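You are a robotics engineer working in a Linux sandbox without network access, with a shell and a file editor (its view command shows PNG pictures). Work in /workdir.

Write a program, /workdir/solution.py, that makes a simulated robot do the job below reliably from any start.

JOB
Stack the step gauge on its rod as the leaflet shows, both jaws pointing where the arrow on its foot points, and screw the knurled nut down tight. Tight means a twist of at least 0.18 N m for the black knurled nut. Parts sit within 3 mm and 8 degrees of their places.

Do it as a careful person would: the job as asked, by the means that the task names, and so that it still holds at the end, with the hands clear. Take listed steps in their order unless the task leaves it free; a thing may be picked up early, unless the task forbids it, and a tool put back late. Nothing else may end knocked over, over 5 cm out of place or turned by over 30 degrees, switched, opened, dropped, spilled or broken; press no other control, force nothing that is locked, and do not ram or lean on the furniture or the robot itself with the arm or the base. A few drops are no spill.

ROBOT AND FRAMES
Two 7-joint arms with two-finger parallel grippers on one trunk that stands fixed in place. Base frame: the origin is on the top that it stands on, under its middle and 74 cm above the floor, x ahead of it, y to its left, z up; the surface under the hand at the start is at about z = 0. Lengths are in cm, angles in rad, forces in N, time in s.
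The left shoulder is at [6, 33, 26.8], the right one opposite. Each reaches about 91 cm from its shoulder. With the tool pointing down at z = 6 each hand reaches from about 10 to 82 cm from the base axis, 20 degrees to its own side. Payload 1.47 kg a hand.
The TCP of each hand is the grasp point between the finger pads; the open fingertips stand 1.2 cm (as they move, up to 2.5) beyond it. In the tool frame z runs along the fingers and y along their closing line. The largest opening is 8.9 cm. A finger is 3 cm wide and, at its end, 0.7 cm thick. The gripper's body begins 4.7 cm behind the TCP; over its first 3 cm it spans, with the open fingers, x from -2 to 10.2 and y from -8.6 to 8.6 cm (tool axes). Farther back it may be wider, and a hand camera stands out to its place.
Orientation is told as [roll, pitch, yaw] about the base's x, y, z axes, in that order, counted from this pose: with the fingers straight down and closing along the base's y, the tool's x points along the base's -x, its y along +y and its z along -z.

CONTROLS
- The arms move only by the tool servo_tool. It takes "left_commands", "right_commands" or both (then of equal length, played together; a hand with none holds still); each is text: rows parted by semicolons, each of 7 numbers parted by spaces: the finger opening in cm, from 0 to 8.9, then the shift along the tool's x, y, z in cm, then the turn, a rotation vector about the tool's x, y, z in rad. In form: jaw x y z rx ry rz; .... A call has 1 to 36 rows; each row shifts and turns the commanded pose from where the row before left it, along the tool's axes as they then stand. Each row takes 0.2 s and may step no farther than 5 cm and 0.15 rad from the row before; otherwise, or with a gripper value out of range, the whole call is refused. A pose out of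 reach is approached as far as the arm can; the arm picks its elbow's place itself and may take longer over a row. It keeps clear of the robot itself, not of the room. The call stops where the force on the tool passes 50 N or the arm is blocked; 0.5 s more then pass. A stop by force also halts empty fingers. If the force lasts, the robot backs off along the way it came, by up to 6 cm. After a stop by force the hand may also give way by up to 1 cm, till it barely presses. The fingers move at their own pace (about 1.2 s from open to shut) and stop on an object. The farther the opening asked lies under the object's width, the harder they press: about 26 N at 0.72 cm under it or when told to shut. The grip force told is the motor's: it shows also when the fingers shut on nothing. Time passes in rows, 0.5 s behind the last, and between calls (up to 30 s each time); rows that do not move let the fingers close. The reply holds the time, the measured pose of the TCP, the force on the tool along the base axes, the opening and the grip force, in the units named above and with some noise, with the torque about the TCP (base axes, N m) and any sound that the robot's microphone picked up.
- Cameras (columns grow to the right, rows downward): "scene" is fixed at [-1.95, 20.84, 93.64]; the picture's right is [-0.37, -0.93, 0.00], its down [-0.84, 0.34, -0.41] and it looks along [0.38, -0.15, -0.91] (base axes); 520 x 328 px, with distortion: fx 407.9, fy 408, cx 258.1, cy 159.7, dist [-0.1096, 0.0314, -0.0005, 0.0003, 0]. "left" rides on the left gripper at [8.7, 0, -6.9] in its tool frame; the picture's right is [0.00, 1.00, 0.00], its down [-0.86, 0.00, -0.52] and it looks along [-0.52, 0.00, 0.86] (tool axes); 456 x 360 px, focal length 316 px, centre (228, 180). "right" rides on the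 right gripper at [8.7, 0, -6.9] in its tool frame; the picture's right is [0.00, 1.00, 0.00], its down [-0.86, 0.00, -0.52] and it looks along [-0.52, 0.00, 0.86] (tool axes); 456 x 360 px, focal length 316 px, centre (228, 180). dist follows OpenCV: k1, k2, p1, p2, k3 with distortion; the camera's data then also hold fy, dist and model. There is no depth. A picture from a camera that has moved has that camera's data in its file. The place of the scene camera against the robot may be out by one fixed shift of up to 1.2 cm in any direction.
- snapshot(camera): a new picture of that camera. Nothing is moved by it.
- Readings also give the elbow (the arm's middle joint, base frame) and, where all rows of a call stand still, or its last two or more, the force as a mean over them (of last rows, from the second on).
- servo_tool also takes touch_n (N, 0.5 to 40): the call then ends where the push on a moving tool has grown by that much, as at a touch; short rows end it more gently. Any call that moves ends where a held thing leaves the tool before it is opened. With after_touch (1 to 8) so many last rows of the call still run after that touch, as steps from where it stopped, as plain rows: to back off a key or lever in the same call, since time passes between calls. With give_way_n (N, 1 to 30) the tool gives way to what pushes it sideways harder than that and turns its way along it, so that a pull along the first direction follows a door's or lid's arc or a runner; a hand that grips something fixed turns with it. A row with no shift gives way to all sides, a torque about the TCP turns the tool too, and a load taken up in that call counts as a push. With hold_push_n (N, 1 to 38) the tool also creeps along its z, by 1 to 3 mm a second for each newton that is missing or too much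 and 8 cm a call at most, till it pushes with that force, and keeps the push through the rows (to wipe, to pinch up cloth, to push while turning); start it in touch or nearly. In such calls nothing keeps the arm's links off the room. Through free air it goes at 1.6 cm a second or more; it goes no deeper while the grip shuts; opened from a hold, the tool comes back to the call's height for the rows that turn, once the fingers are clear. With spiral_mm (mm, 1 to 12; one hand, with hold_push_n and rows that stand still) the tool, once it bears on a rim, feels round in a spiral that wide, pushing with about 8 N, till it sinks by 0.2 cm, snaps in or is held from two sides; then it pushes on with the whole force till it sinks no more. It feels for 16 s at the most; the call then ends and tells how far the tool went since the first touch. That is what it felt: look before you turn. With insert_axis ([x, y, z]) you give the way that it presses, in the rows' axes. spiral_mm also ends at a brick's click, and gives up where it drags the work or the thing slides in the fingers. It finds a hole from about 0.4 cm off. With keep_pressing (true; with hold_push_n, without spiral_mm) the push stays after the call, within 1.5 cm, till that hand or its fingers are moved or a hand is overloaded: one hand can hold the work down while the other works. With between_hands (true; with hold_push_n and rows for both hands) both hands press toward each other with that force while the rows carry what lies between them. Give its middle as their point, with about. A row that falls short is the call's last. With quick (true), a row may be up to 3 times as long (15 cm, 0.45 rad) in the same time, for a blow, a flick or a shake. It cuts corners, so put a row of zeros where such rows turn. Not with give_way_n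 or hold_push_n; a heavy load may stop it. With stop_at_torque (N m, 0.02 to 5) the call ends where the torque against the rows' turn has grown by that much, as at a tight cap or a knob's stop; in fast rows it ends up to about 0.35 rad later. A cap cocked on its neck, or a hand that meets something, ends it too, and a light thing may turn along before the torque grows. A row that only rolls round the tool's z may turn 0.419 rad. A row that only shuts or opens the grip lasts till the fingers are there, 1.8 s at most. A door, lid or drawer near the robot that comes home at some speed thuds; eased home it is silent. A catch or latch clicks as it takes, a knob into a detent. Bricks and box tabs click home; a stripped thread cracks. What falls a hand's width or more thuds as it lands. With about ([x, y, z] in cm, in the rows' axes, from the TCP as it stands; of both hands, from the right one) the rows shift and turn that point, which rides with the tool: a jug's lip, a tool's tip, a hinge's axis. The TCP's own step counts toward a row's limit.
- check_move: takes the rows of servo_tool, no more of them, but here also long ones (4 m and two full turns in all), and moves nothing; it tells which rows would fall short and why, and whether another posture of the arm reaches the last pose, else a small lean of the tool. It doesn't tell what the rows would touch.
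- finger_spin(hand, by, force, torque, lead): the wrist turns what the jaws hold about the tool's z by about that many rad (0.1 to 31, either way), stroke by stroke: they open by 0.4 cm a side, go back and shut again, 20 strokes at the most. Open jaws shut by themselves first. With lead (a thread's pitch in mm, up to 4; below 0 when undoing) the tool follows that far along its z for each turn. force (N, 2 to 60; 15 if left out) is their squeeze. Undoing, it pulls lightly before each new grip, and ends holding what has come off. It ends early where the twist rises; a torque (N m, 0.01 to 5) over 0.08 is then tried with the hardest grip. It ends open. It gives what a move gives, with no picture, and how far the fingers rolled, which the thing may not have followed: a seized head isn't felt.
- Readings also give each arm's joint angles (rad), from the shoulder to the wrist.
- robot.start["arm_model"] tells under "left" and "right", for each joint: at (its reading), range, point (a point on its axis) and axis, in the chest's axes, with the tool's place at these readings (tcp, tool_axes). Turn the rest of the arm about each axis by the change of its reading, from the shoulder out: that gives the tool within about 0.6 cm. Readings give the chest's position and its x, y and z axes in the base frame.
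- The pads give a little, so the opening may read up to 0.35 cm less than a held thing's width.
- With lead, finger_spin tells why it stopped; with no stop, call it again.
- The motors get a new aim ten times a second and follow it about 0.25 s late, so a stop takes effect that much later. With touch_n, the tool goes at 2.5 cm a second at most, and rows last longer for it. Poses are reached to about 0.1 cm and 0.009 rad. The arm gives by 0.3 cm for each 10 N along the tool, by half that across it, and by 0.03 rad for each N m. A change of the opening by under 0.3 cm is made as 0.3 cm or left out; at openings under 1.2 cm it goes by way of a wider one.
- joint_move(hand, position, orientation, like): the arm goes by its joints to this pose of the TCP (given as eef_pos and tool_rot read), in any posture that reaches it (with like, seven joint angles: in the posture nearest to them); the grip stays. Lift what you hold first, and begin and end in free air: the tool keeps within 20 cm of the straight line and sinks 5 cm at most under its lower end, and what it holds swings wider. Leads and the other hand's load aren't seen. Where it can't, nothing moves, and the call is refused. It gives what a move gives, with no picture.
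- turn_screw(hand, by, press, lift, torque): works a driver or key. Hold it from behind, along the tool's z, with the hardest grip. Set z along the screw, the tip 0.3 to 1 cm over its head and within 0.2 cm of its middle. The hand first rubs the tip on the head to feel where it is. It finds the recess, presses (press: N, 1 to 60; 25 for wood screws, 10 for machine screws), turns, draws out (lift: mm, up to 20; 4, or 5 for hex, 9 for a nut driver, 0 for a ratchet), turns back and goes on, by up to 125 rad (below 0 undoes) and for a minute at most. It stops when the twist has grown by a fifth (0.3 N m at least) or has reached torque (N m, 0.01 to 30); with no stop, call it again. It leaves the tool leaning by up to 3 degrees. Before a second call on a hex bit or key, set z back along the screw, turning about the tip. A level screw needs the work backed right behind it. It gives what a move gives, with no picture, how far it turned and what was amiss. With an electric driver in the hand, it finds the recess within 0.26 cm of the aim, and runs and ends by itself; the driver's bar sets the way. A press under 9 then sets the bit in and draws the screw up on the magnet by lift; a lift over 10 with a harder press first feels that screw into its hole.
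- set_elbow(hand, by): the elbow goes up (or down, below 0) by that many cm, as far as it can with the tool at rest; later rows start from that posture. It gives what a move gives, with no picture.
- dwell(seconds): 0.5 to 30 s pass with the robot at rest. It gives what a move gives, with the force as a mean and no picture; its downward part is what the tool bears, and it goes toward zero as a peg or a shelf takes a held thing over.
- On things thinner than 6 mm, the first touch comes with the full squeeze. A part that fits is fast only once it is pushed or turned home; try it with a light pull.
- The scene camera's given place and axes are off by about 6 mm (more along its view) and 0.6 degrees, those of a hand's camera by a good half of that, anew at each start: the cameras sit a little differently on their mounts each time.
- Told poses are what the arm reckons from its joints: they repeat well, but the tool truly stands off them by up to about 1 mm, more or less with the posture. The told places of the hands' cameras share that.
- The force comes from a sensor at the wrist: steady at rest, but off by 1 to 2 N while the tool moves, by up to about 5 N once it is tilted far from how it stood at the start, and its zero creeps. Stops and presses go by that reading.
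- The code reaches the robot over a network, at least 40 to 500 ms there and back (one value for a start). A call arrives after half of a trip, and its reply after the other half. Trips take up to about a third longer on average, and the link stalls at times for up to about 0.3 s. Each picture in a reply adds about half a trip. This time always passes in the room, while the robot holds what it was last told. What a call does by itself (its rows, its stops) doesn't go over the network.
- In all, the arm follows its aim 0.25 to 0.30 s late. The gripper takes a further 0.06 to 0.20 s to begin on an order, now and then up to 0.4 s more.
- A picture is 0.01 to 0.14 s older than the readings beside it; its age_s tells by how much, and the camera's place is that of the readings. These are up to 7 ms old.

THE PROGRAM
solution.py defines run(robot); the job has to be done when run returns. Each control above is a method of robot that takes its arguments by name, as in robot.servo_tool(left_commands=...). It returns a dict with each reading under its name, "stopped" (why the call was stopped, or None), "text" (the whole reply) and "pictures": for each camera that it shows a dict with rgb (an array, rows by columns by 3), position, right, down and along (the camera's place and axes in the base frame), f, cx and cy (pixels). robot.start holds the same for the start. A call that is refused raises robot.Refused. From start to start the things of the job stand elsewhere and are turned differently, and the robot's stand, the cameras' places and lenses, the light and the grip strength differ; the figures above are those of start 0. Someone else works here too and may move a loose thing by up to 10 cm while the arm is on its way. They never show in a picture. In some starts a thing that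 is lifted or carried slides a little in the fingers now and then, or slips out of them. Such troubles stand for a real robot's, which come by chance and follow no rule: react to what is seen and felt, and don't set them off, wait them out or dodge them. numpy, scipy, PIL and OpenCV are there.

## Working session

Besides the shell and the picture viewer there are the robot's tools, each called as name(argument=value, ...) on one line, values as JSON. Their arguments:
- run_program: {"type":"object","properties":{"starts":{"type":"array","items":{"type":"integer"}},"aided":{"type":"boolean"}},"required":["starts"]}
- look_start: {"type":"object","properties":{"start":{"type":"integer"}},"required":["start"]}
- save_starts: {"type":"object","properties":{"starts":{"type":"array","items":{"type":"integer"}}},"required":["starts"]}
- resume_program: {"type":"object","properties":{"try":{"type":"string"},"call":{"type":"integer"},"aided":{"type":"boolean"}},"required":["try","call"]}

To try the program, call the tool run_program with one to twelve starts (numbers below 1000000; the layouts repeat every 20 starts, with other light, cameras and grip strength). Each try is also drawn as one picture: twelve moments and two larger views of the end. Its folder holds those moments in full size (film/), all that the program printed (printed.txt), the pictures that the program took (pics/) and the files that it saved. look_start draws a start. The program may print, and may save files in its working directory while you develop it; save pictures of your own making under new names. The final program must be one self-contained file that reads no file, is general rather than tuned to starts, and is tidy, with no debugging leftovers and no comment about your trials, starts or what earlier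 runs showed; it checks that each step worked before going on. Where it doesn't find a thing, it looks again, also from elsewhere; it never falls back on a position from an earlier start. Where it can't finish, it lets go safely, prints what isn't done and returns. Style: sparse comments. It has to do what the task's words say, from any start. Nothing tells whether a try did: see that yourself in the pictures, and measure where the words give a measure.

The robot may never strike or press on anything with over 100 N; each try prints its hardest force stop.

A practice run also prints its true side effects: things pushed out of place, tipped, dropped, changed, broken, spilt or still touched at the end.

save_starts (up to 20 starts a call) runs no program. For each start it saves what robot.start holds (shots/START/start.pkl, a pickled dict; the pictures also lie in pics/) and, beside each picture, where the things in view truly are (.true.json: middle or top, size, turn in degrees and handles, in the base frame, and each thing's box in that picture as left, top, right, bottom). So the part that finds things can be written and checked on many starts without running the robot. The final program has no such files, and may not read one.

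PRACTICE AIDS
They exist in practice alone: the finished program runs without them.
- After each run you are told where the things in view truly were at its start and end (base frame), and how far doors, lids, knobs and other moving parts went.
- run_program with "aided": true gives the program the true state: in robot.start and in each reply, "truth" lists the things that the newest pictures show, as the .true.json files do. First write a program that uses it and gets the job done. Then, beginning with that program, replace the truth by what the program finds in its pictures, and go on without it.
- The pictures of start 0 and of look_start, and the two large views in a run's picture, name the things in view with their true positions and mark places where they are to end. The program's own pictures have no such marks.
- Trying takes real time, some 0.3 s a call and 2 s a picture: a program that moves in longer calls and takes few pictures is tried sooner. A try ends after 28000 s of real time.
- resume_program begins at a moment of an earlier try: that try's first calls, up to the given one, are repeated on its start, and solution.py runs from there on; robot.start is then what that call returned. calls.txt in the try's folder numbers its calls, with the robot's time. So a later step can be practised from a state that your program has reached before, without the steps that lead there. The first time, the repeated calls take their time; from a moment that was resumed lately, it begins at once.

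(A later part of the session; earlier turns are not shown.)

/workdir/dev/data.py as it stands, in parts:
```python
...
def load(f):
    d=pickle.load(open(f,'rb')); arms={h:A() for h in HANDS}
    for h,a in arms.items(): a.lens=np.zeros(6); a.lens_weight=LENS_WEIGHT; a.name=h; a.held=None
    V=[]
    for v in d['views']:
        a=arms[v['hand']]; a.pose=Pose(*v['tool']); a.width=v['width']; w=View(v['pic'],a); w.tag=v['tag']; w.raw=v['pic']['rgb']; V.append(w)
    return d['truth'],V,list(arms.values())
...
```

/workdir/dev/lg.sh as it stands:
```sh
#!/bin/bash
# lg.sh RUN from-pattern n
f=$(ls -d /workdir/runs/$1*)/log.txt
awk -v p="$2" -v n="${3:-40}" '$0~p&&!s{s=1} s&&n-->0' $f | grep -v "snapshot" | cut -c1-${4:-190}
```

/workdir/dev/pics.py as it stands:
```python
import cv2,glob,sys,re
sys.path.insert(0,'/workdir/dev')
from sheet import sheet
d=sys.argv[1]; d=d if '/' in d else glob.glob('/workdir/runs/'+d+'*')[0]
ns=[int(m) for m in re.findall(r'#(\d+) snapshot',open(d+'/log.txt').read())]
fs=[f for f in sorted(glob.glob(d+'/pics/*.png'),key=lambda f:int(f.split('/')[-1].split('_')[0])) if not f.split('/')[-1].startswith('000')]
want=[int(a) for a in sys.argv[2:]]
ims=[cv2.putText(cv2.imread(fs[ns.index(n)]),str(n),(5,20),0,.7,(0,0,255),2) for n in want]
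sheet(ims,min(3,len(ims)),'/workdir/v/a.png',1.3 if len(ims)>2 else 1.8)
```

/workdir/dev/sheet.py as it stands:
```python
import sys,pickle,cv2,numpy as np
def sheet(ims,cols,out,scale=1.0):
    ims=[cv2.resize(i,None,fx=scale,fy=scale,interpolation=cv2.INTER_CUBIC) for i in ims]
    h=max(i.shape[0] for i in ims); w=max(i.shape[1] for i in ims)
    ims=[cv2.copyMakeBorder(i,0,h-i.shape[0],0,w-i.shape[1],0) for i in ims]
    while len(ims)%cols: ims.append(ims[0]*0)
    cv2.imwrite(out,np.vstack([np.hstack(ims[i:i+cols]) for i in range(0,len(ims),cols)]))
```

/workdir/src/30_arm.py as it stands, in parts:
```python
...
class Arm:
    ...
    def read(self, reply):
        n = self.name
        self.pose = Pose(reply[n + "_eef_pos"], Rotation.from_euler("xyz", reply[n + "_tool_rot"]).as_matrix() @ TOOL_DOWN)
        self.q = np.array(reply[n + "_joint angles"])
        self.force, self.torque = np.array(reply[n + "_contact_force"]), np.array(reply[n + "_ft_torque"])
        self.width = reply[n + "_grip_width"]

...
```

```bash
cd /workdir; for r in 105 113 119; do echo == $r; dev/lg.sh 013_start$r "^search" 4000 260 | tac | sed '/^place/q' | tac | grep -E "feel|NUT|finge r|finge l|^probe|search|held fit" | sed -E "s/'fingers rolled'/roll/" | tail -28; done
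```

```text
== 105
held fit nut err [-0.26  0.06  0.32] t0.1/1.0 score 6.5 0.74 rot 0.0
held fit nut err [-0.29  0.06  0.35] t0.1/1.0 score 6.6 0.75 rot -0.1
held fit nut err [-0.25  0.09  0.34] t0.1/1.0 score 7.6 0.81 rot 0.0
held fit nut err [-0.26  0.09  0.35] t0.2/1.0 score 7.4 0.80 rot 0.1
search [0. 0. 0.]
  feel 2.15 2.22 [-0.1  0.   0. ] [0. 0. 0.]
  feel 2.01 2.07 [-0.1  0.   0. ] [0. 0. 0.]
  feel 1.88 1.90 [-0.2  0.   0. ] [0. 0. 0.]
  feel 1.74 1.75 [ 0.  -0.2  0.4] [0. 0. 0.]
  feel 1.62 1.64 [-0.2  0.  -0.2] [0. 0. 0.]
  feel 1.48 1.52 [ 0.  -0.3  0.3] [0. 0. 0.]
  feel 1.35 1.52 [-0.3 -0.4  2.9] [0. 0. 0.]
  feel 1.30 1.52 [-0.7 -1.4  5.4] [0. 0. 0.]
  feel 1.33 1.52 [-0.8 -1.3  5.4] [-0.02 -0.04  0.  ]
  feel 1.36 1.52 [-0.3  0.8  3.1] [-0.04 -0.07  0.  ]
  feel 1.31 1.52 [-0.9 -1.1  5.8] [-0.05 -0.04  0.  ]
NUT reached 1.5221517300396776
probe F [-0.9 -1.2  4.7] T [-0.02 -0.04 -0.01] part-foot [-0.3  0.  15.4] tilt 1 foot [26.1, 4.4, 7.3] 124.0 0
  #640 926s finge r [26.05, 4.43, 16.61] [0.005, 0.01, 2.704] F [0.1, 0.2, -0.2] T [-0.05, 0.02, -0.01] w 4.16 0.0  {roll: 6.301, 'strokes': 3} 
probe F [ 0.1  0.1 -0.3] T [-0.04  0.01 -0.01] part-foot [ 0.   0.  14.1] tilt 0 foot [26.1, 4.4, 7.3] 124.0 0
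  #643 978s finge r [26.14, 4.4, 16.4] [0.019, 0.014, 2.667] F [-0.1, 0.1, 0.1] T [-0.04, -0.02, -0.01] w 4.16 0.1  {roll: 12.601, 'strokes': 5} 
probe F [-0.1  0.   0. ] T [-0.02 -0.01 -0.02] part-foot [ 0.   0.  13.9] tilt 0 foot [26.1, 4.4, 7.3] 124.0 0
  #646 1043s finge r [26.11, 4.42, 16.07] [-0.009, 0.021, 1.618] F [0.0, -0.2, 0.0] T [0.0, 0.01, -0.01] w 4.16 0.1  {roll: 16.755, 'strokes': 6} 
probe F [-0.1 -0.1 -0.1] T [ 0.   -0.01 -0.01] part-foot [ 0.   0.  13.6] tilt 0 foot [26.1, 4.4, 7.3] 124.0 0
  #649 1090s finge r [26.07, 4.42, 15.87] [0.018, -0.01, -2.307] F [-0.3, 0.2, 0.1] T [-0.04, -0.03, -0.01] w 4.16 0.0 the twist at the wrist rose to the torque asked for {roll: 6.58, 'strokes': 5} 
probe F [-0.3  0.   0.1] T [-0.02 -0.04 -0.01] part-foot [ 0.   0.  13.5] tilt 0 foot [26.1, 4.4, 7.3] 124.0 0
== 113
held fit nut err [-0.01  0.01  0.07] t0.1/1.0 score 4.8 0.63 rot 0.0
held fit nut err [-0.34  0.04  0.33] t1.6/1.0 score 8.3 0.85 rot 1.5
held fit nut err [-0.35 -0.02  0.4 ] t0.3/1.0 score 8.9 0.89 rot 0.0
held fit nut err [-0.31 -0.02  0.36] t1.0/1.0 score 8.8 0.89 rot 0.8
search [0. 0. 0.]
  feel 2.15 2.16 [ 0.3 -0.1  0.1] [0. 0. 0.]
  feel 2.02 2.03 [0.4 0.2 0. ] [0. 0. 0.]
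  feel 1.88 1.91 [0.4 0.  0.2] [0. 0. 0.]
  feel 1.75 1.76 [ 0.4 -0.1  0.2] [0. 0. 0.]
  feel 1.62 1.62 [0.3 0.1 0.2] [0. 0. 0.]
  feel 1.49 1.57 [ 1.2 -1.   3.1] [0. 0. 0.]
  feel 1.45 1.57 [ 0.4 -0.8  3.4] [ 0.03 -0.03  0.  ]
  feel 1.41 1.57 [-1.5 -0.5  5.5] [ 0.05 -0.06  0.  ]
  feel 1.44 1.57 [1.  0.  4.3] [ 0.01 -0.07  0.  ]
  feel 1.44 1.57 [0.9 0.  4.4] [ 0.04 -0.07  0.  ]
  feel 1.43 1.57 [-1.6 -0.7  5.4] [ 0.07 -0.07  0.  ]
NUT reached 1.5681480470645965
probe F [-1.9 -0.1  5. ] T [-0.06 -0.01  0.  ] part-foot [ 0.  -0.4 15.4] tilt 1 foot [34.3, -1.9, 7.3] -172.0 0
  #527 732s finge r [34.24, -2.3, 16.82] [0.002, 0.025, -1.737] F [-0.2, 1.2, 0.3] T [-0.07, -0.05, 0.0] w 0.53 27.4 the grip shut on nothing {roll: 0.0, 'strokes': 0} 
probe F [-0.3  0.8  0.3] T [-0.08 -0.04  0.03] part-foot [ 4.7 -8.   1.4] tilt 90 foot [34.3, -1.9, 7.3] -172.0 0
  #530 797s finge r [34.3, -1.98, 16.66] [0.004, -0.026, 1.112] F [-0.4, 0.4, 0.1] T [-0.07, -0.07, -0.02] w 1.28 0.1  {roll: 9.617, 'strokes': 9} 
probe F [-0.5  0.5  0.2] T [-0.08 -0.08 -0.01] part-foot [ 4.7 -8.   1.4] tilt 90 foot [34.3, -1.9, 7.3] -172.0 0
  #533 858s finge r [34.31, -2.17, 16.74] [-0.007, -0.025, 1.279] F [-0.3, 0.4, 0.0] T [-0.07, -0.07, -0.01] w 1.28 0.0  {roll: 15.533, 'strokes': 6} 
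probe F [-0.3  0.4  0.1] T [-0.07 -0.07 -0.02] part-foot [ 4.7 -8.   1.4] tilt 90 foot [34.3, -1.9, 7.3] -172.0 0
  #536 937s finge r [34.24, -1.96, 16.54] [-0.019, -0.014, 2.278] F [-0.5, 0.3, 0.0] T [-0.04, -0.09, -0.01] w 1.28 0.1 it turns too hard, or the strokes slip, at about 0.08 N m {roll: 14.102, 'strokes': 9} 
probe F [-0.5  0.3  0. ] T [-0.05 -0.1  -0.02] part-foot [ 4.7 -7.9  1.4] tilt 90 foot [34.3, -2.0, 7.3] -172.0 0
== 119
held fit nut err [-0.01  0.07 -0.04] t0.2/0.0 score 4.9 0.64 rot 0.0
held fit nut err [-0.18  0.07  0.23] t1.7/0.0 score 8.2 0.85 rot 1.9
held fit nut err [ 0.01  0.09 -0.06] t0.2/0.0 score 4.9 0.64 rot 0.0
held fit nut err [-0.17  0.09  0.21] t1.8/0.0 score 8.2 0.86 rot 1.9
search [0. 0. 0.]
  feel 2.15 2.21 [-0.1  0.1 -0.1] [0. 0. 0.]
  feel 2.01 2.04 [-0.1  0.   0.1] [0. 0. 0.]
  feel 1.88 1.87 [0.1 0.1 0. ] [0. 0. 0.]
  feel 1.74 1.83 [0.9 0.3 0.8] [0. 0. 0.]
  feel 1.63 1.80 [0.7 1.1 2.5] [0.01 0.   0.  ]
  feel 1.57 1.48 [ 1.5  0.9 -0.1] [0.03 0.04 0.  ]
  feel 1.43 1.34 [0.7 0.4 0.2] [0.06 0.05 0.  ]
  feel 1.30 1.34 [ 0.3 -0.2  0.1] [0.07 0.06 0.  ]
  feel 1.17 1.17 [ 0.2 -0.3  0.1] [0.07 0.06 0.  ]
  feel 1.03 1.01 [ 0.  -0.2 -0.1] [0.07 0.06 0.  ]
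  feel 0.89 0.89 [ 0.2 -0.1 -0.1] [0.07 0.06 0.  ]
  feel 0.75 0.76 [ 0.  -0.2  0. ] [0.07 0.06 0.  ]
  feel 0.62 0.61 [ 1.2 -0.7 -0.8] [0.07 0.06 0.  ]
NUT reached 0.6098070142785286
probe F [ 1.8 -0.9 -1.8] T [ 0.04 -0.06  0.03] part-foot [ 0.   0.  14.1] tilt 0 foot [35.5, -6.0, 7.3] 14.0 0
  #499 780s finge l [35.45, -5.97, 15.84] [0.0, 0.0, -0.511] F [0.3, -0.2, -0.4] T [0.04, 0.05, 0.01] w 4.12 0.0  {roll: 6.283, 'strokes': 3} 
probe F [ 0.3 -0.2 -0.4] T [0.04 0.05 0.01] part-foot [ 0.  0. 14.] tilt 0 foot [35.5, -6.0, 7.3] 14.0 0
  #502 842s finge l [35.44, -5.96, 15.6] [0.016, 0.007, 2.601] F [0.0, -0.5, -0.2] T [0.06, 0.0, 0.02] w 4.12 0.1  {roll: 12.601, 'strokes': 6} 
probe F [ 0.1 -0.5 -0.3] T [0.07 0.01 0.01] part-foot [ 0.   0.  13.8] tilt 0 foot [35.5, -6.0, 7.3] 14.0 0
  #505 908s finge l [35.57, -6.05, 15.27] [-0.016, -0.008, -0.548] F [0.0, -0.6, -0.5] T [0.09, 0.01, 0.01] w 4.12 0.0  {roll: 18.85, 'strokes': 7} 
probe F [-0.1 -0.6 -0.6] T [0.1  0.   0.02] part-foot [ 0.   0.  13.5] tilt 0 foot [35.5, -6.0, 7.3] 14.0 0
  #508 934s finge l [35.64, -6.01, 15.22] [0.011, -0.005, 2.981] F [-0.1, -0.3, -0.5] T [0.04, -0.01, 0.02] w 4.12 0.0 the twist at the wrist rose to the torque asked for {roll: 0.454, 'strokes': 2} 
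probe F [-0.1 -0.1 -0.4] T [0.02 0.   0.02] part-foot [ 0.   0.  13.5] tilt 0 foot [35.5, -6.0, 7.3] 14.0 0
```

```bash
cd /workdir; for r in 100 105 113 116 117 119; do echo == $r; grep -E "^(pick|place|TROUBLE|SLID|search \[ ?-?0.[1-9]|seated|  REFUSED)" runs/013_start$r/log.txt | cut -c1-90 | sed -E 's/ (steel|ceramic|carbide) block//; s/^place True.*/M/; s/^seated ([-0-9.]+) /s\1/; s/^place False/L/; s/^search.*/S/; s/^pick/\n/' | tr '\n' ' ' | sed -E 's/  ([0-9jcn])/\n\1/g; s/ +/ /g' | cut -c1-420; echo; done
```

```text
== 100

30 mm left lean 60 [0. 
1.59 1.57] 2.4 2.4 M M s-0.01[ 0.06 -0.04
0. ] 
jaw right lean 0 [-3.7
0. 
2.2] 2.4 2.4 TROUBLE the jaw is not in the fingers 
jaw right lean 0 [-3.7
0. 
2.2] 2.4 2.4 M s0.04[-0.01
0.04
0. ] 
20 mm left lean 20 [ 0. -1.46
2.08] 2.4 2.4 M s-0.03[ 0.13 -0.06
0. ] 
10 mm left lean -0 [0.6 0.
2.2] 2.4 2.4 M REFUSED joint_move left it found no way there; nothing moved {'position': [40.887, 17.52 REFUSED joint_move left it found no way there; nothing moved {'position': [40.887, 17.52 s0.10[ 0.15 -0.06
0. ] 
jaw right lean -0 [-2. 
0. 
1.71] 6.4 6.4 L lean 0 [ 46.52 -24. 
2.25] L lean 10 [ 46.82 -23.98 
2.44] L lean -10 [ 46.26 -24.16 
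2.44] 
jaw right lean 0 [-3.4
0. 
2.2] 2.4 2.4 M s-0.01[ 0.09 -0. 
0. ] 
15 mm left lean -0 [0. 
0.6
1.95] 2.4 2.4 M s0.09[ 0.2 -0.08
0. ] 
collar right lean 0 [-0. -0. 
2.21] 2.18 2.18 SLID M S s-0.49[0.14 0.23 0. ] 
nut right lean 4 [-0.02 -0.03
2.13] 2.78 2.78 M 

== 105

30 mm left lean 20 [1.46 0. 
1.58] 2.4 2.4 M s0.02[-0.13 -0.11
0. ] 
jaw left lean -0 [-3.7 -0. 
2.2] 2.4 2.4 TROUBLE the fingers missed the jaw 
jaw right lean -0 [-3.7
0. 
2.2] 2.4 2.4 M s-0.01[-0.05
0.09
0. ] 
20 mm left lean 20 [0. 
1.46 2.08] 2.4 2.4 M s0.02[-0.07
0.06
0. ] 
10 mm left lean 0 [0.6 0.
2.2] 2.4 2.4 M SLID s-0.27[-0.02
0.07
0. ] 
jaw right lean 10 [-3.27
0. -2.43] 2.4 2.4 M s-0.01[ 0.08 -0.03
0. ] 
15 mm left lean -0 [0. 
0.6
1.95] 2.4 2.4 M s-0.02[-0.02
0.09
0. ] 
collar right lean 40 [0.52 1.96 0.71] 2.18 2.18 TROUBLE the fingers met something on the way to the collar 
collar left lean -0 [ 0.08
1.82 -1.2 ] 2.18 2.18 REFUSED joint_move left it found no way there; nothing moved {'position': [23.565, -22.2 REFUSED joint_move left it found no way there; nothing moved {'position': [23.565, -22.2 REFUSED joint_move left it found no way there; nothing moved {'position': [23.565, -22.2 REFUSED joint_move left it found no way there; nothing moved {'position': [23.565, -22.2 REFUSED joint_move left it found no way th
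collar right lean 10 [ 0.09
2.05 -0.76] 2.18 2.18 SLID L lean 60 [ 45.99 -35.2 
3.73] 
collar right lean 0 [0. 
0. 
2.21] 2.18 2.18 SLID M S s-0.46[ 0.3 -0.2
0. ] 
nut right lean 0 [-0. -0. 
1.89] 2.78 2.78 SLID M 

== 113

30 mm left lean 20 [0. 
1.46 1.58] 2.4 2.4 M s-0.02[ 0.04 -0.17
0. ] 
jaw right lean -0 [-3.7
0. 
2.2] 2.4 2.4 M s-0.00[-0.02 -0.01
0. ] 
20 mm left lean 20 [0. 
1.46 2.08] 2.4 2.4 TROUBLE the 20 mm is not where it was 
20 mm left lean 20 [ 0. -1.46
2.08] 2.4 2.4 M s0.01[ 0.06 -0.08
0. ] 
10 mm left lean 0 [0.
0.6 2.2] 2.4 2.4 M s0.11[ 0.04 -0.18
0. ] 
jaw right lean 8 [-4.23
0. 
1.7 ] 2.4 2.4 M s-0.03[0.16 0.06 0. ] 
15 mm left lean -0 [0.6
0. 
1.95] 2.4 2.4 M SLID s-0.30[-0.03
0.08
0. ] 
collar right lean 0 [0. 
0. 
2.21] 2.18 2.18 SLID M S s-0.44[-0.04 -0.29
0. ] 
nut right lean 0 [-0. -0. 
1.89] 2.78 2.78 M SLID 

== 116

30 mm left lean 20 [ 0. -1.46
1.58] 2.4 2.4 M S S S S S S S S S S S s-0.01[ 0.21 -0.7 
0. ] 
jaw left lean 0 [-1. -0. 
2.2] 2.4 2.4 
jaw left lean 0 [-0.7 -0. 
2.2] 2.4 2.4 
jaw left lean 0 [ 0.2 -0. 
2.2] 2.4 2.4 
jaw right lean 20 [-0.74
0. 
2.58] 2.4 2.4 L lean 20 [ 41.46 -48.58 
3.08] 
jaw right lean -0 [-3.7
0. 
2.2] 2.4 2.4 M TROUBLE the foot is not where it was M TROUBLE the foot is not where it was L lean 0 [26.82 11.61
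4.52] 
jaw left lean -0 [-3.7
0. 
2.2] 2.4 2.4 M TROUBLE the foot is not where it was M TROUBLE the foot is not where it was L lean 0 [46.4
16.12
2.7 ] 
jaw left lean 0 [-3.7
0. 
2.2] 2.4 2.4 M TROUBLE the foot is not where it was M TROUBLE the foot is not where it was L lean 0 [46.36 16.12
2.7 ] 
jaw right lean 0 [-3.7
0. 
2.2] 2.4 2.4 M TROUBLE the foot is not where it was M TROUBLE the foot is not where it was L lean 0 [26.87 11.62
4.5 ] 
jaw left lean -0 [-3.7
0. 
2.2] 2.4 2.4 M TROUBLE the foot is not where it was 

== 117
TROUBLE the 30 mm is not where it was 
30 mm left lean 20 [-1.46
0. 
1.58] 2.4 2.4 M s-0.02[-0.01
0.06
0. ] 
jaw right lean -0 [-3.7
0. 
2.2] 2.4 2.4 M s-0.02[ 0.12 -0.03
0. ] 
20 mm right lean 60 [ 0. 
2.09 -1.57] 2.4 2.4 
20 mm left lean -30 [0. 
1.94 1.85] 2.4 2.4 L lean 60 [43.52 40.07
2.88] 
20 mm left lean 20 [ 0. -1.46
2.08] 2.4 2.4 SLID M SLID s-0.24[ 0.04 -0.06
0. ] 
10 mm left lean 0 [ 0. -0.6
2.2] 2.4 2.4 
10 mm left lean -10 [0. 
0.47 2.43] 2.4 2.4 SLID M S s-0.28[ 0.09 -0.36
0. ] 
jaw right lean -0 [-3.4 -0. 
2.2] 2.4 2.4 M s-0.06[-0.15 -0.06
0. ] 
15 mm left lean 60 [0. 
1.59 2.17] 2.4 2.4 
15 mm left lean 60 [ 0. 
2.79 -0.97] 2.4 2.4 L lean -10 [43.18 44.19
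2.98] 
15 mm left lean -0 [ 0. -0.6 -1.95] 2.4 2.4 M s0.00[0.04 0.05 0. ] 
collar left lean -0 [-0. -0. 
2.21] 2.18 2.18 SLID M S s0.21[-0.18
0.03
0. ] 
nut right lean 40 [-0.08
2.21
0.61] 2.78 2.78 SLID L lean -20 [ 43.2 -33.1 
3.07] REFUSED joint_move right it found no way there; nothing moved {'position': [29.485, -22. REFUSED joint_move right it found no way there; nothing moved {'position': [29.485, -22. REFUSED joint_move right it found no way there; nothing moved {'position': [29.485, -22. REFUSED joint_move right it found no way there; nothing moved {'position': [32.672, -23. REFUSED joint_move right it found no way there; nothing mo
nut right lean -0 [-0. -0. -1.89] 2.78 2.78 L lean 0 [ 45.11 -32.96 
2.71] 
nut right lean 0 [-0. 
0. -1.89] 2.78 2.78 L lean 0 [ 44.94 -33.1 
2.72] 
nut right lean 0 [ 0. 
0. -1.89] 2.78 2.78 L lean 0 [ 44.97 -33.01 
2.69] 
nut right lean -0 [ 0. 
0. -1.89] 2.78 2.78 L lean 0 [ 44.96 -33.02 
2.69] 
nut right lean -0 [ 0. 
0. -1.89] 2.78 2.78 L lean 0 [ 45.1 -32.94 
2.69] 
nut right lean -0 [-0. -0. -1.89] 2.78 2.78 L lean 0 [ 44.97 -33.02 
2.73] 
nut right lean 0 [ 0. -0. -1.89] 2.78 2.78 L lean 0 [ 45. -32.87 
2.69] 
nut right lean -0 [ 0. 
0. -1.89] 2.78 2.78 L lean 0 [ 45.17 -32.95 
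2.69] L lean 0 [ 45.17 -32.95 
2.69] L lean 60 [ 46.2 -34.19 
2.79] L lean 50 [ 46.08 -31.91 
2.99] L lean 60 [ 46.2 -34.19 
2.79] L lean 50 [ 46.08 -31.91 
2.99] L lean 0 [ 45.17 -32.95 
2.69] L lean -10 [ 44.86 -33.04 
2.92] L lean 10 [ 45.48 -32.87 
2.92] L lean 0 [ 45.17 -32.95 
2.69] L lean -20 [ 44.55 -33.12 
3.07] L lean 20 [ 45.77 -32.79 
3.07] L lean -10 [ 44.86 -33.04 
2.92] L lean 10 [ 45.48 -32.87 
2.92] L lean -30 [ 44.26 -33.2 
3.13] L lean 30 [ 46.04 -32.72 
3.13] L lean -20 [ 44.55 -33.12 
3.07] L lean 20 [ 45.77 -32.79 
3.07] L lean 40 [ 46.28 -32.65 
3.1 ] L lean -30 [ 44.26 -33.2 
3.13] L lean 30 [ 46.04 -32.72 
3.13] L lean 40 [ 46.28 -32.65 
3.1 ] TROUBLE no place for the nut was found L lean 0 [ 45.21 -32.94 
2.69] L lean 0 [ 45.21 -32.94 
2.69] L lean 60 [ 46.21 -34.21 
2.79] L lean 50 [ 46.1 -31.9 
2.99] L lean 60 [ 46.21 -34.21 
2.79] L lean 50 [ 46.1 -31.9 
2.99] L lean 0 [ 45.21 -32.94 
2.69] L lean -10 [ 44.9 -33.03 
2.92] L lean 10 [ 45.52 -32.86 
2.92] L lean 0 [ 45.21 -32.94 
2.69] L lean -20 [ 44.59 -33.11 
3.07] L lean 20 [ 45.81 -32.78 
3.07] L lean -10 [ 44.9 -33.03 
2.92] L lean 10 [ 45.52 -32.86 
2.92] L lean -30 [ 44.29 -33.19 
3.13] L lean 30 [ 46.07 -32.71 
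3.13] L lean -20 [ 44.59 -33.11 
3.07] L lean 20 [ 45.81 -32.78 
3.07] L lean -30 [ 44.29 -33.19 
3.13] L lean 40 [ 46.31 -32.65 
3.1 ] L lean 30 [ 46.07 -32.71 
3.13] L lean 40 [ 46.31 -32.65 
3.1 ] TROUBLE no place for the nut was found L lean 0 [ 45.18 -32.95 
2.69] L lean 0 [ 45.18 -32.95 
2.69] L lean 60 [ 46.2 -34.2 
2.79] L lean 50 [ 46.08 -31.91 
2.99] L lean 60 [ 46.2 -34.2 
2.79] L lean 50 [ 46.08 -31.91 
2.99] L lean 0 [ 45.18 -32.95 
2.69] L lean -10 [ 44.87 -33.04 
2.92] L lean 10 [ 45.49 -32.87 
2.92] L lean 0 [ 45.18 -32.95 
2.69] L lean -20 [ 44.56 -33.12 
3.07] L lean 20 [ 45.78 -32.79 
3.07] L lean -10 [ 44.87 -33.04 
2.92] L lean 10 [ 45.49 -32.87 
2.92] L lean -30 [ 44.26 -33.2 
3.13] L lean 30 [ 46.05 -32.72 
3.13] L lean -20 [ 44.56 -33.12 
3.07] L lean 20 [ 45.78 -32.79 
3.07] L lean 40 [ 46.29 -32.65 
3.1 ] L lean -30 [ 44.26 -33.2 
3.13] L lean 30 [ 46.05 -32.72 
3.13] L lean 40 [ 46.29 -32.65 
3.1 ] TROUBLE no place for the nut was found L lean 0 [ 45.19 -32.95 
2.69] L lean 0 [ 45.19 -32.95 
2.69] L lean 60 [ 46.21 -34.2 
2.79] L lean 50 [ 46.09 -31.91 
2.99] L lean 60 [ 46.21 -34.2 
2.79] L lean 50 [ 46.09 -31.91 
2.99] L lean 0 [ 45.19 -32.95 
2.69] L lean -10 [ 44.88 -33.03 
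2.92] L lean 10 [ 45.5 -32.87 
2.92] L lean 0 [ 45.19 -32.95 
2.69] L lean -20 [ 44.57 -33.12 
3.07] L lean 20 [ 45.79 -32.79 
3.07] L lean -10 [ 44.88 -33.03 
2.92] L lean 10 [ 45.5 -32.87 
2.92] L lean -30 [ 44.27 -33.2 
3.13] L lean 30 [ 46.06 -32.71 
3.13] L lean -20 [ 44.57 -33.12 
3.07] L lean 20 [ 45.79 -32.79 
3.07] L lean 40 [ 46.3 -32.65 
3.1 ] L lean -30 [ 44.27 -33.2 
3.13] L lean 30 [ 46.06 -32.71 
3.13] L lean 40 [ 46.3 -32.65 
3.1 ] TROUBLE no place for the nut was found L lean 0 [ 45.19 -32.95 
2.69] L lean 0 [ 45.19 -32.95 
2.69] L lean 60 [ 46.2 -34.2 
2.79] L lean 50 [ 46.09 -31.91 
2.99] L lean 60 [ 46.2 -34.2 
2.79] L lean 50 [ 46.09 -31.91 
2.99] L lean 0 [ 45.19 -32.95 
2.69] L lean -10 [ 44.87 -33.03 
2.92] L lean 10 [ 45.49 -32.87 
2.92] L lean 0 [ 45.19 -32.95 
2.69] L lean -20 [ 44.56 -33.12 
3.07] L lean 20 [ 45.79 -32.79 
3.07] L lean -10 [ 44.87 -33.03 
2.92] L lean 10 [ 45.49 -32.87 
2.92] L lean -30 [ 44.27 -33.2 
3.13] L lean 30 [ 46.05 -32.71 
3.13] L lean -20 [ 44.56 -33.12 
3.07] L lean 20 [ 45.79 -32.79 
3.07] L lean 40 [ 46.29 -32.65 
3.1 ] L lean -30 [ 44.27 -33.2 
3.13] L lean 30 [ 46.05 -32.71 
3.13] L lean 40 [ 46.29 -32.65 
3.1 ] TROUBLE no place for the nut was found L lean 0 [ 45.19 -32.95 
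2.69] L lean 0 [ 45.19 -32.95 
2.69] L lean 60 [ 46.21 -34.2 
2.79] L lean 50 [ 46.09 -31.91 
2.99] L lean 60 [ 46.21 -34.2 
2.79] L lean 50 [ 46.09 -31.91 
2.99] L lean 0 [ 45.19 -32.95 
2.69] L lean -10 [ 44.88 -33.03 
2.92] L lean 10 [ 45.5 -32.87 
2.92] L lean 0 [ 45.19 -32.95 
2.69] L lean -20 [ 44.57 -33.12 
3.07] L lean 20 [ 45.79 -32.79 
3.07] L lean -10 [ 44.88 -33.03 
2.92] L lean 10 [ 45.5 -32.87 
2.92] L lean -30 [ 44.27 -33.2 
3.13] L lean 30 [ 46.06 -32.71 
3.13] L lean -20 [ 44.57 -33.12 
3.07] L lean 20 [ 45.79 -32.79 
3.07] L lean 40 [ 46.3 -32.65 
3.1 ] L lean -30 [ 44.27 -33.2 
3.13] L lean 30 [ 46.06 -32.71 
3.13] L lean 40 [ 46.3 -32.65 
3.1 ] TROUBLE no place for the nut was found 

== 119

30 mm left lean 20 [1.46 0. 
1.58] 2.4 2.4 M s0.02[ 0.02 -0. 
0. ] 
jaw right lean 0 [-3.7
0. 
2.2] 2.4 2.4 M s-0.03[0.09 0.06 0. ] 
20 mm left lean 20 [ 0. -1.46
2.08] 2.4 2.4 M s-0.00[-0.02
0.02
0. ] 
10 mm left lean 0 [-0.6
0. 
2.2] 2.4 2.4 M s0.02[-0.03
0.05
0. ] 
jaw right lean 0 [-3.4 -0. -2.2] 2.4 2.4 M SLID s-0.38[ 0.31 -0.04
0. ] 
15 mm left lean 0 [-1.2 
0. 
1.95] 2.4 2.4 M s0.01[ 0. -0.
0.] 
collar right lean 0 [-0. -0. 
2.21] 2.18 2.18 SLID M s-0.47[-0.21 -0.15
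0. ] 
nut left lean -0 [-0. 
0. 
1.89] 2.78 2.78 M 
```

```bash
cd /workdir; cat > dev/sm.py <<'E'
import sys,glob,re
for pat in sys.argv[1:]:
  for d in sorted(glob.glob('/workdir/runs/'+pat+'*')):
    try: L=open(d+'/log.txt').read().splitlines()
    except Exception: continue
    out=[]; n=0
    for l in L:
        m=re.match(r'  #(\d+)',l)
        if m: n=int(m[1])
        t=None
        if l.startswith('pick'):
            m=re.match(r'pick (\S+).* (left|right) lean (\S+)',l); t='| %s%s%d'%(m[1],m[2][0].upper(),float(m[3]))
        elif l.startswith('place'): t='M' if 'True' in l else 'L'+l.split()[3]
        elif l.startswith('TROUBLE'): t='!#%d[%s]'%(n,l[8:60].replace('the ',''))
        elif l.startswith('SLID'): t='SLID#%d'%n
        elif l.startswith('search') : t='s'
        elif l.startswith('seated'):
            v=[float(x) for x in re.findall(r'-?\d+\.\d*',l)]; t='(%.2f %.2f)'%(v[0],(v[1]**2+v[2]**2)**.5) if abs(v[0])>.15 or (v[1]**2+v[2]**2)**.5>.25 else 'ok'
        elif l.startswith('  REFUSED'): t='R'
        elif l.startswith('lens'): t='SURVEY'
        elif l.startswith(('END','NUT','NOTE')): t=l[:60]
        if t:
            if out and out[-1][0]==t: out[-1][1]+=1
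            else: out.append([t,1])
    s=' '.join(t+('x%d'%k if k>1 else '') for t,k in out).replace(' M s ok','.').replace(' M s ',' M ')
    print(d.split('/')[-1][4:].replace('start',''),s if len(s)<900 else s[:600]+' ... '+s[-250:])
E
python3 dev/sm.py 013_start100; grep -E "^(lens|survey foot|foot|fixt|held)" runs/013_start116/log.txt | head -26 | cut -c1-120; grep -h REFUSED runs/013*/log.txt | cut -c21-26,60-260 | awk '!s[$0]++' | head -24
```

```text
100 SURVEY | 30L60 Mx2 s ok | jawR0 !#111[jaw is not in fingers] SURVEY | jawR0. | 20L20. | 10L0 M Rx2 s ok | jawR0 L0 L10 L-10 | jawR0. | 15L0. | collarR0 SLID#461 M sx2 (-0.49 0.27) | nutR4 M NUT reached 0.7100017274442809 END 7 37.518386591
fixtures [11.5, 66.2, 1.4, 2.2]
lens [array([-0.44,  0.08, -0.81]), array([ 0.17, -0.08, -0.63])]
survey foot err [-0.13  0.87 -0.  ] yaw -0.01 t0.0 score 11.5 0.00
held prior 30 mm s err [ 0.03 -0.02 -0.05] t0.1/0.0 score 0.0 0.00
held fit 30 mm s err [ 0.06  0.02 -0.04] t0.1/0.0 score 9.4 0.84 rot 0.0
held fit 30 mm s err [-0.07  0.03  0.07] t1.1/0.0 score 10.0 0.87 rot -1.1
held prior 30 mm s err [0.08 0.   0.08] t0.0/0.0 score 0.0 0.00
held fit 30 mm s err [ 0.01 -0.07  0.06] t0.0/0.0 score 9.3 0.87 rot 0.0
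held fit 30 mm s err [-0.08 -0.06  0.15] t0.7/0.0 score 10.1 0.87 rot -0.7
foot1 foot err [ 0.78 -0.02  0.28] yaw -0.25 t0.0 score 0.0 0.00 0.5000511310788034
foot foot err [0.79 0.06 0.29] yaw 0.11 t0.0 score 11.5 0.00
held prior 30 mm s err [ 0.    0.08 -0.03] t0.1/0.0 score 0.0 0.00
held fit 30 mm s err [ 0.03  0.02 -0.02] t0.1/0.0 score 10.5 0.90 rot 0.0
held fit 30 mm s err [-0.07  0.03  0.07] t0.6/0.0 score 10.9 0.92 rot -0.6
foot1 foot err [0.78 0.   0.28] yaw -0.12 t0.0 score 0.0 0.00 0.49017676077532396
foot foot err [0.78 0.06 0.28] yaw 0.14 t0.0 score 11.5 0.00
held prior jaw err [-0.04  0.04 -0.06] t0.1/0.0 score 0.0 0.00
held fit jaw err [ 0.    0.1  -0.04] t0.1/0.0 score 13.2 0.87 rot 0.0
held fit jaw err [-0.07  0.09  0.05] t1.3/0.0 score 12.4 0.90 rot -1.4
held prior jaw err [-0.01  0.01  0.02] t0.1/0.0 score 0.0 0.00
held fit jaw err [-0.04  0.07  0.01] t0.1/0.0 score 13.7 0.89 rot 0.0
held fit jaw err [-0.1   0.07  0.1 ] t2.1/0.0 score 12.6 0.91 rot -2.1
held prior jaw err [ 0.02 -0.01  0.01] t0.1/0.0 score 0.0 0.00
held fit jaw err [0.01 0.05 0.01] t0.1/0.0 score 11.5 0.91 rot 0.0
held fit jaw err [-0.    0.06  0.04] t0.7/0.0 score 10.9 0.90 rot 0.6
held prior jaw err [ 0.08  0.02 -0.06] t0.3/0.0 score 0.0 0.00
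 left ved {'position': [40.887, 17.523, 23.647], 'like': [1.469, 0.039, -1.16, 1.974, 0.174, 1.543, 1.477]} from [2.187, 0.518, -2.285, 1.909, 0.382, 1.59, 2.62]
 left ved {'position': [40.887, 17.523, 23.647], 'like': [1.469, 0.039, -1.16, 1.974, 0.174, 1.543, 1.477]} from [1.792, 0.325, -1.712, 1.936, 0.314, 1.58, 2.014]
 left ved {'position': [23.565, -22.217, 23.0], 'like': [0.698, 0.462, 0.716, 1.541, -0.312, 1.256, -1.774]} from [-0.148, -0.024, 0.375, 1.841, -0.168, 1.386, -1.639]
 left ved {'position': [23.565, -22.217, 23.0], 'like': [0.698, 0.462, 0.716, 1.541, -0.312, 1.256, -1.774]} from [0.284, 0.22, 0.539, 1.689, -0.239, 1.323, -1.703]
 left ved {'position': [23.565, -22.217, 23.0], 'like': [0.698, 0.462, 0.716, 1.541, -0.312, 1.256, -1.774]} from [0.463, 0.344, 0.66, 1.62, -0.288, 1.288, -1.733]
 left ved {'position': [23.565, -22.217, 29.0], 'like': [0.704, 0.453, 0.75, 1.385, -0.306, 1.422, -1.785]} from [0.471, 0.328, 0.667, 1.511, -0.272, 1.405, -1.751]
 left ved {'position': [23.565, -22.217, 29.0], 'like': [0.704, 0.453, 0.75, 1.385, -0.306, 1.422, -1.785]} from [0.581, 0.4, 0.723, 1.44, -0.298, 1.422, -1.766]
 left ved {'position': [23.565, -22.217, 29.0], 'like': [0.704, 0.453, 0.75, 1.385, -0.306, 1.422, -1.785]} from [0.637, 0.429, 0.747, 1.414, -0.314, 1.422, -1.766]
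 rightoved {'position': [29.485, -22.866, 9.342], 'like': [-1.167, -0.1, 1.389, 2.498, 0.309, 1.258, 0.05]} from [-1.55, 0.602, 2.08, 2.344, -0.068, 1.682, -2.417]
 rightoved {'position': [29.485, -22.866, 9.342], 'like': [-1.167, -0.1, 1.389, 2.498, 0.309, 1.258, 0.05]} from [-1.323, 0.307, 1.703, 2.419, 0.084, 1.466, -1.138]
 rightoved {'position': [29.485, -22.866, 9.342], 'like': [-1.167, -0.1, 1.389, 2.498, 0.309, 1.258, 0.05]} from [-1.271, 0.099, 1.573, 2.459, 0.201, 1.361, -0.546]
 rightoved {'position': [32.672, -23.38, 14.035], 'like': [-1.214, -0.132, 1.362, 2.347, 0.315, 1.428, 1.248]} from [-1.648, 0.557, 2.124, 2.182, 0.037, 1.829, -0.082]
 rightoved {'position': [32.672, -23.38, 14.035], 'like': [-1.214, -0.132, 1.362, 2.347, 0.315, 1.428, 1.248]} from [-1.417, 0.251, 1.737, 2.267, 0.152, 1.621, 0.613]
```

```bash
cd /workdir; dev/lg.sh 013_start117 "pick nut" 60 150 | grep -v -E "^held prior" | sed -E 's/ T \[[^]]*\]//' | head -48; echo; grep -n -B12 -m1 "no place for the nut" runs/013_start117/log.txt | head -1;  grep -E "^  #(78[5-9]|79)" runs/013_start117/log.txt | cut -c1-150
```

```text
pick nut right lean 40 [-0.08  2.21  0.61] 2.78 2.78
  #596 1061s servo r [25.25, -19.66, 9.27] [0.0, 0.221, -0.132] F [0.7, -0.2, 0.3] w 3.52 0.1   
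  #597 1063s joint r [25.26, -19.69, 23.03] [0.002, 0.218, -0.133] F [0.5, -0.4, 0.5] w 3.52 0.0   dq 0.01
  #598 1065s joint r [23.13, -24.21, 13.48] [-0.634, 0.573, -0.373] F [1.0, -0.1, 0.4] w 3.52 0.0   dq 0.08
  #599 1068s joint r [24.78, -19.43, 23.01] [-0.001, 0.696, 0.077] F [0.8, -0.1, 0.3] w 3.52 0.1   dq 0.09
  #600 1069s joint r [24.73, -19.51, 9.58] [0.0, 0.705, 0.081] F [0.0, -0.4, 0.3] w 3.52 0.0   dq 0.07
hover nut err [-0.26  0.07 -0.01] t90.0/90.0 score 3.3 0.50 (1.8890315679616076, 0.4536824939493204)
  #602 1071s servo r [24.75, -19.48, 9.58] [0.024, 0.695, 0.07] F [0.6, -0.2, 0.1] w 3.52 0.1   
  #603 1075s servo r [24.75, -19.44, 3.56] [0.026, 0.695, 0.07] F [0.7, -0.2, 0.7] w 3.52 0.0   
  #604 1077s servo r [24.73, -19.47, 3.56] [0.024, 0.695, 0.07] F [0.6, 0.0, 0.9] w 2.69 18.3   
  #605 1079s servo r [24.77, -19.44, 9.54] [0.024, 0.695, 0.07] F [0.9, -0.1, -0.2] w 2.69 18.2   
held fit nut err [0.15 0.06 0.17] t89.8/90.0 score 1.2 0.41 rot 0.0
held fit nut err [-0.11  0.05  0.25] t71.9/90.0 score 3.7 0.60 rot -17.9
SLID
place False lean -20 [ 43.2  -33.1    3.07]
  #607 1082s joint r [24.81, -19.47, 23.01] [0.026, 0.696, 0.065] F [0.5, -0.1, -0.4] w 2.69 18.1   dq 0.09
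  REFUSED joint_move right it found no way there; nothing moved {'position': [29.485, -22.866, 9.342], 'like': [-1.167, -0.1, 1.389, 2.498, 0.309, 1.2
  #608 1085s joint r [25.28, -18.73, 14.45] [-0.793, 0.061, -1.569] F [0.6, 0.0, -0.3] w 2.69 18.1   dq 0.06
  REFUSED joint_move right it found no way there; nothing moved {'position': [29.485, -22.866, 9.342], 'like': [-1.167, -0.1, 1.389, 2.498, 0.309, 1.2
  #609 1088s joint r [26.76, -20.17, 11.25] [-0.609, -0.438, -2.231] F [0.7, -0.3, 0.0] w 2.69 18.2   dq 0.03
  REFUSED joint_move right it found no way there; nothing moved {'position': [29.485, -22.866, 9.342], 'like': [-1.167, -0.1, 1.389, 2.498, 0.309, 1.2
  #610 1090s joint r [26.78, -20.22, 28.97] [-0.608, -0.438, -2.232] F [0.7, 0.1, -0.2] w 2.69 18.0   dq 0.06
  REFUSED joint_move right it found no way there; nothing moved {'position': [32.672, -23.38, 14.035], 'like': [-1.214, -0.132, 1.362, 2.347, 0.315, 1
  #611 1093s joint r [28.65, -19.24, 19.32] [0.096, -0.803, 2.857] F [0.4, -0.2, -0.2] w 2.69 17.9   dq 0.04
  REFUSED joint_move right it found no way there; nothing moved {'position': [32.672, -23.38, 14.035], 'like': [-1.214, -0.132, 1.362, 2.347, 0.315, 1
  #612 1094s joint r [30.33, -20.78, 15.84] [0.469, -0.6, 2.221] F [0.5, 0.0, -0.4] w 2.69 18.4   dq 0.06
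  #613 1096s joint r [32.64, -23.42, 14.04] [0.546, -0.279, 1.782] F [0.6, 0.1, 0.3] w 2.69 18.2   dq 0.09
  #614 1099s joint r [43.23, -33.09, 29.06] [-0.004, -0.349, 0.052] F [0.4, -0.4, -0.4] w 2.69 18.2   dq 0.01
  #615 1101s joint r [43.2, -33.13, 9.08] [-0.002, -0.349, 0.054] F [0.4, 0.3, 0.0] w 2.69 18.3   dq 0.01
held fit nut err [-0.02  0.04  0.22] t12.1/150.0 score 2.6 0.53 rot 0.0
held fit nut err [0.33 0.04 0.46] t30.4/150.0 score 4.9 0.66 rot 18.3
SLID
  #617 1105s servo r [43.12, -33.12, 4.17] [0.0, -0.349, 0.056] F [0.1, -0.2, -0.2] w 2.69 18.1   
  #618 1111s servo r [43.2, -33.1, 2.88] [-0.002, -0.349, 0.056] F [-0.1, 0.2, 0.4] w 2.69 18.1 stopped in row 23 (right hand): t
  #619 1112s servo r [43.2, -33.11, 2.88] [-0.002, -0.349, 0.054] F [0.5, -0.3, 0.5] w 3.55 0.1   
  #620 1114s servo r [43.18, -33.16, 8.88] [-0.002, -0.351, 0.054] F [-0.1, -0.3, 0.4] w 3.55 0.0   
  #621 1116s servo r [43.2, -33.15, 8.85] [-0.002, -0.349, 0.054] F [0.4, -0.3, 0.3] w 8.87 0.2   
  #622 1118s joint r [43.2, -33.2, 23.01] [0.002, -0.351, 0.051] F [0.3, -0.3, 0.1] w 8.87 0.0   dq 0.01
  #623 1125s joint r [44.84, -33.09, 23.0] [0.003, 0.025, -0.789] F [0.4, -0.4, 0.5] w 8.87 0.0   dq 0.01
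  #624 1127s joint r [44.77, -33.1, 9.42] [-0.002, 0.022, -0.791] F [0.8, -0.7, 0.2] w 8.87 0.0   dq 0.00
  #626 1130s joint r [44.67, -33.05, 9.42] [0.002, 0.019, -2.356] F [0.1, 0.0, 0.3] w 8.87 0.0   dq 0.03
inspect nut err [0.01 0.08 0.  ] t180.0/180.0 score 10.7 0.79 2 {}
pick nut right lean -0 [-0.   -0.   -1.89] 2.78 2.78
  #628 1133s servo r [44.68, -33.06, 9.41] [0.002, 0.019, -2.356] F [0.4, -0.3, 0.3] w 3.6 0.0   
  #629 1138s joint r [44.6, -32.88, 8.72] [-0.004, -0.002, 0.307] F [0.5, 0.0, 0.3] w 3.6 0.0   dq 0.18
hover nut err [-0.05  0.07  0.  ] t180.0/180.0 score 9.6 0.74 (9.087277798726852, 0.7425244194633142)
  #631 1140s servo r [44.52, -32.98, 8.7] [-0.003, -0.002, 0.347] F [0.6, 0.0, 0.5] w 3.6 0.1   
  #632 1144s servo r [44.51, -32.93, 2.68] [-0.003, -0.002, 0.347] F [0.6, 0.0, 0.4] w 3.6 0.1   

1275-place False lean -20 [ 44.55 -33.12   3.07]
  #79 snapshot right
  #785 1449s servo l [24.02, 59.97, 36.02] [0.0, -0.002, 2.598] F [0.1, 1.1, -2.0] T [-0.16, 0.03, -0.02] w 8.87 0.0   
  #786 snapshot right
  #787 1450s joint l [24.02, 59.97, 36.02] [0.0, -0.002, 2.598] F [0.1, 1.0, -1.8] T [-0.15, 0.02, -0.01] w 8.87 0.1   dq 0.06
  #788 1453s servo l [24.03, 59.97, 36.02] [0.0, -0.002, 2.598] F [0.1, 1.1, -1.8] T [-0.17, 0.03, -0.02] w 8.87 0.1   
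```

```bash
cd /workdir; grep -E "nut" runs/013_start117/log.txt | head -6 | cut -c1-150; grep -B12 -m1 "pick nut" runs/013_start117/log.txt | grep snapshot; python3 - <<'E'
import json,glob
for s in range(20):
    T=[]
    for f in glob.glob(f'shots/{s}/pics/*.true.json'):
        T+=[t for t in json.load(open(f))['things'] if 'size' in t and not any(u['centre']==t['centre'] for u in T)]
    print(s,' '.join('%s:%d'%(t['name'].split()[1 if 'meas' in t['name'] or 'black' in t['name'] or 'blue' in t['name'] else 0][:5],t['tilt']) for t in T if t['tilt'] and ('nut' in t['name'] or t['tilt']!=180)),end='; ')
E
```

```text
survey nut err [-0.38  0.22  0.08] t140.4/90.0 score 4.5 0.54
inspect 30 mm s err [ 6.15 -4.45  0.  ] t0.0/0.0 score -6.4 0.03 2 {'colla': -6.3, '20 mm': -9.4, 'nut': -9.3, '10 mm': -9.4, '15 mm': -9.6}
survey nut err [-0.68  0.08 -0.48] t44.7/90.0 score 2.9 0.60
inspect 30 mm s err [-0.09  0.02  0.  ] t0.0/0.0 score 9.7 0.77 2 {'colla': -7.3, '20 mm': 4.3, 'nut': -3.8, '10 mm': 2.0, '15 mm': 2.1}
inspect 20 mm c err [-0.04 -0.    0.  ] t90.0/90.0 score 8.0 0.87 2 {'colla': -7.5, 'nut': -5.1, '10 mm': 4.4, '15 mm': -0.8}
inspect 20 mm c err [-0.09 -0.08  0.  ] t0.0/0.0 score 9.6 0.79 2 {'colla': -7.3, 'nut': -6.3, '10 mm': -0.9, '15 mm': 6.9}
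  #589 snapshot left
  #595 snapshot right
0 tall:90; 1 white:90 thrus:59 knurl:90; 2 white:90 grey:58 knurl:90; 3 tall:90 jaw:59; 4 tall:90 white:5 jaw:25 thrus:90; 5 thrus:90; 6 white:90 knurl:10; 7 jaw:46 grey:90; 8 white:46 jaw:26 short:90 knurl:52; 9 tall:90 thrus:90 knurl:90; 10 jaw:30 white:90 grey:90 short:90 knurl:90; 11 tall:90 white:90 knurl:40; 12 grey:53 short:90 thrus:90; 13 jaw:28; 14 jaw:30 white:90 short:90; 15 tall:90 grey:90; 16 short:90; 17 white:90 short:90 knurl:90; 18 tall:90 white:90 grey:90 short:90; 19 ; 
```

```bash
cd /workdir; export OMP_NUM_THREADS=1; python3 dev/pics.py 013_start117 589 595 601 606 616 625
```

```text
(no output)
```

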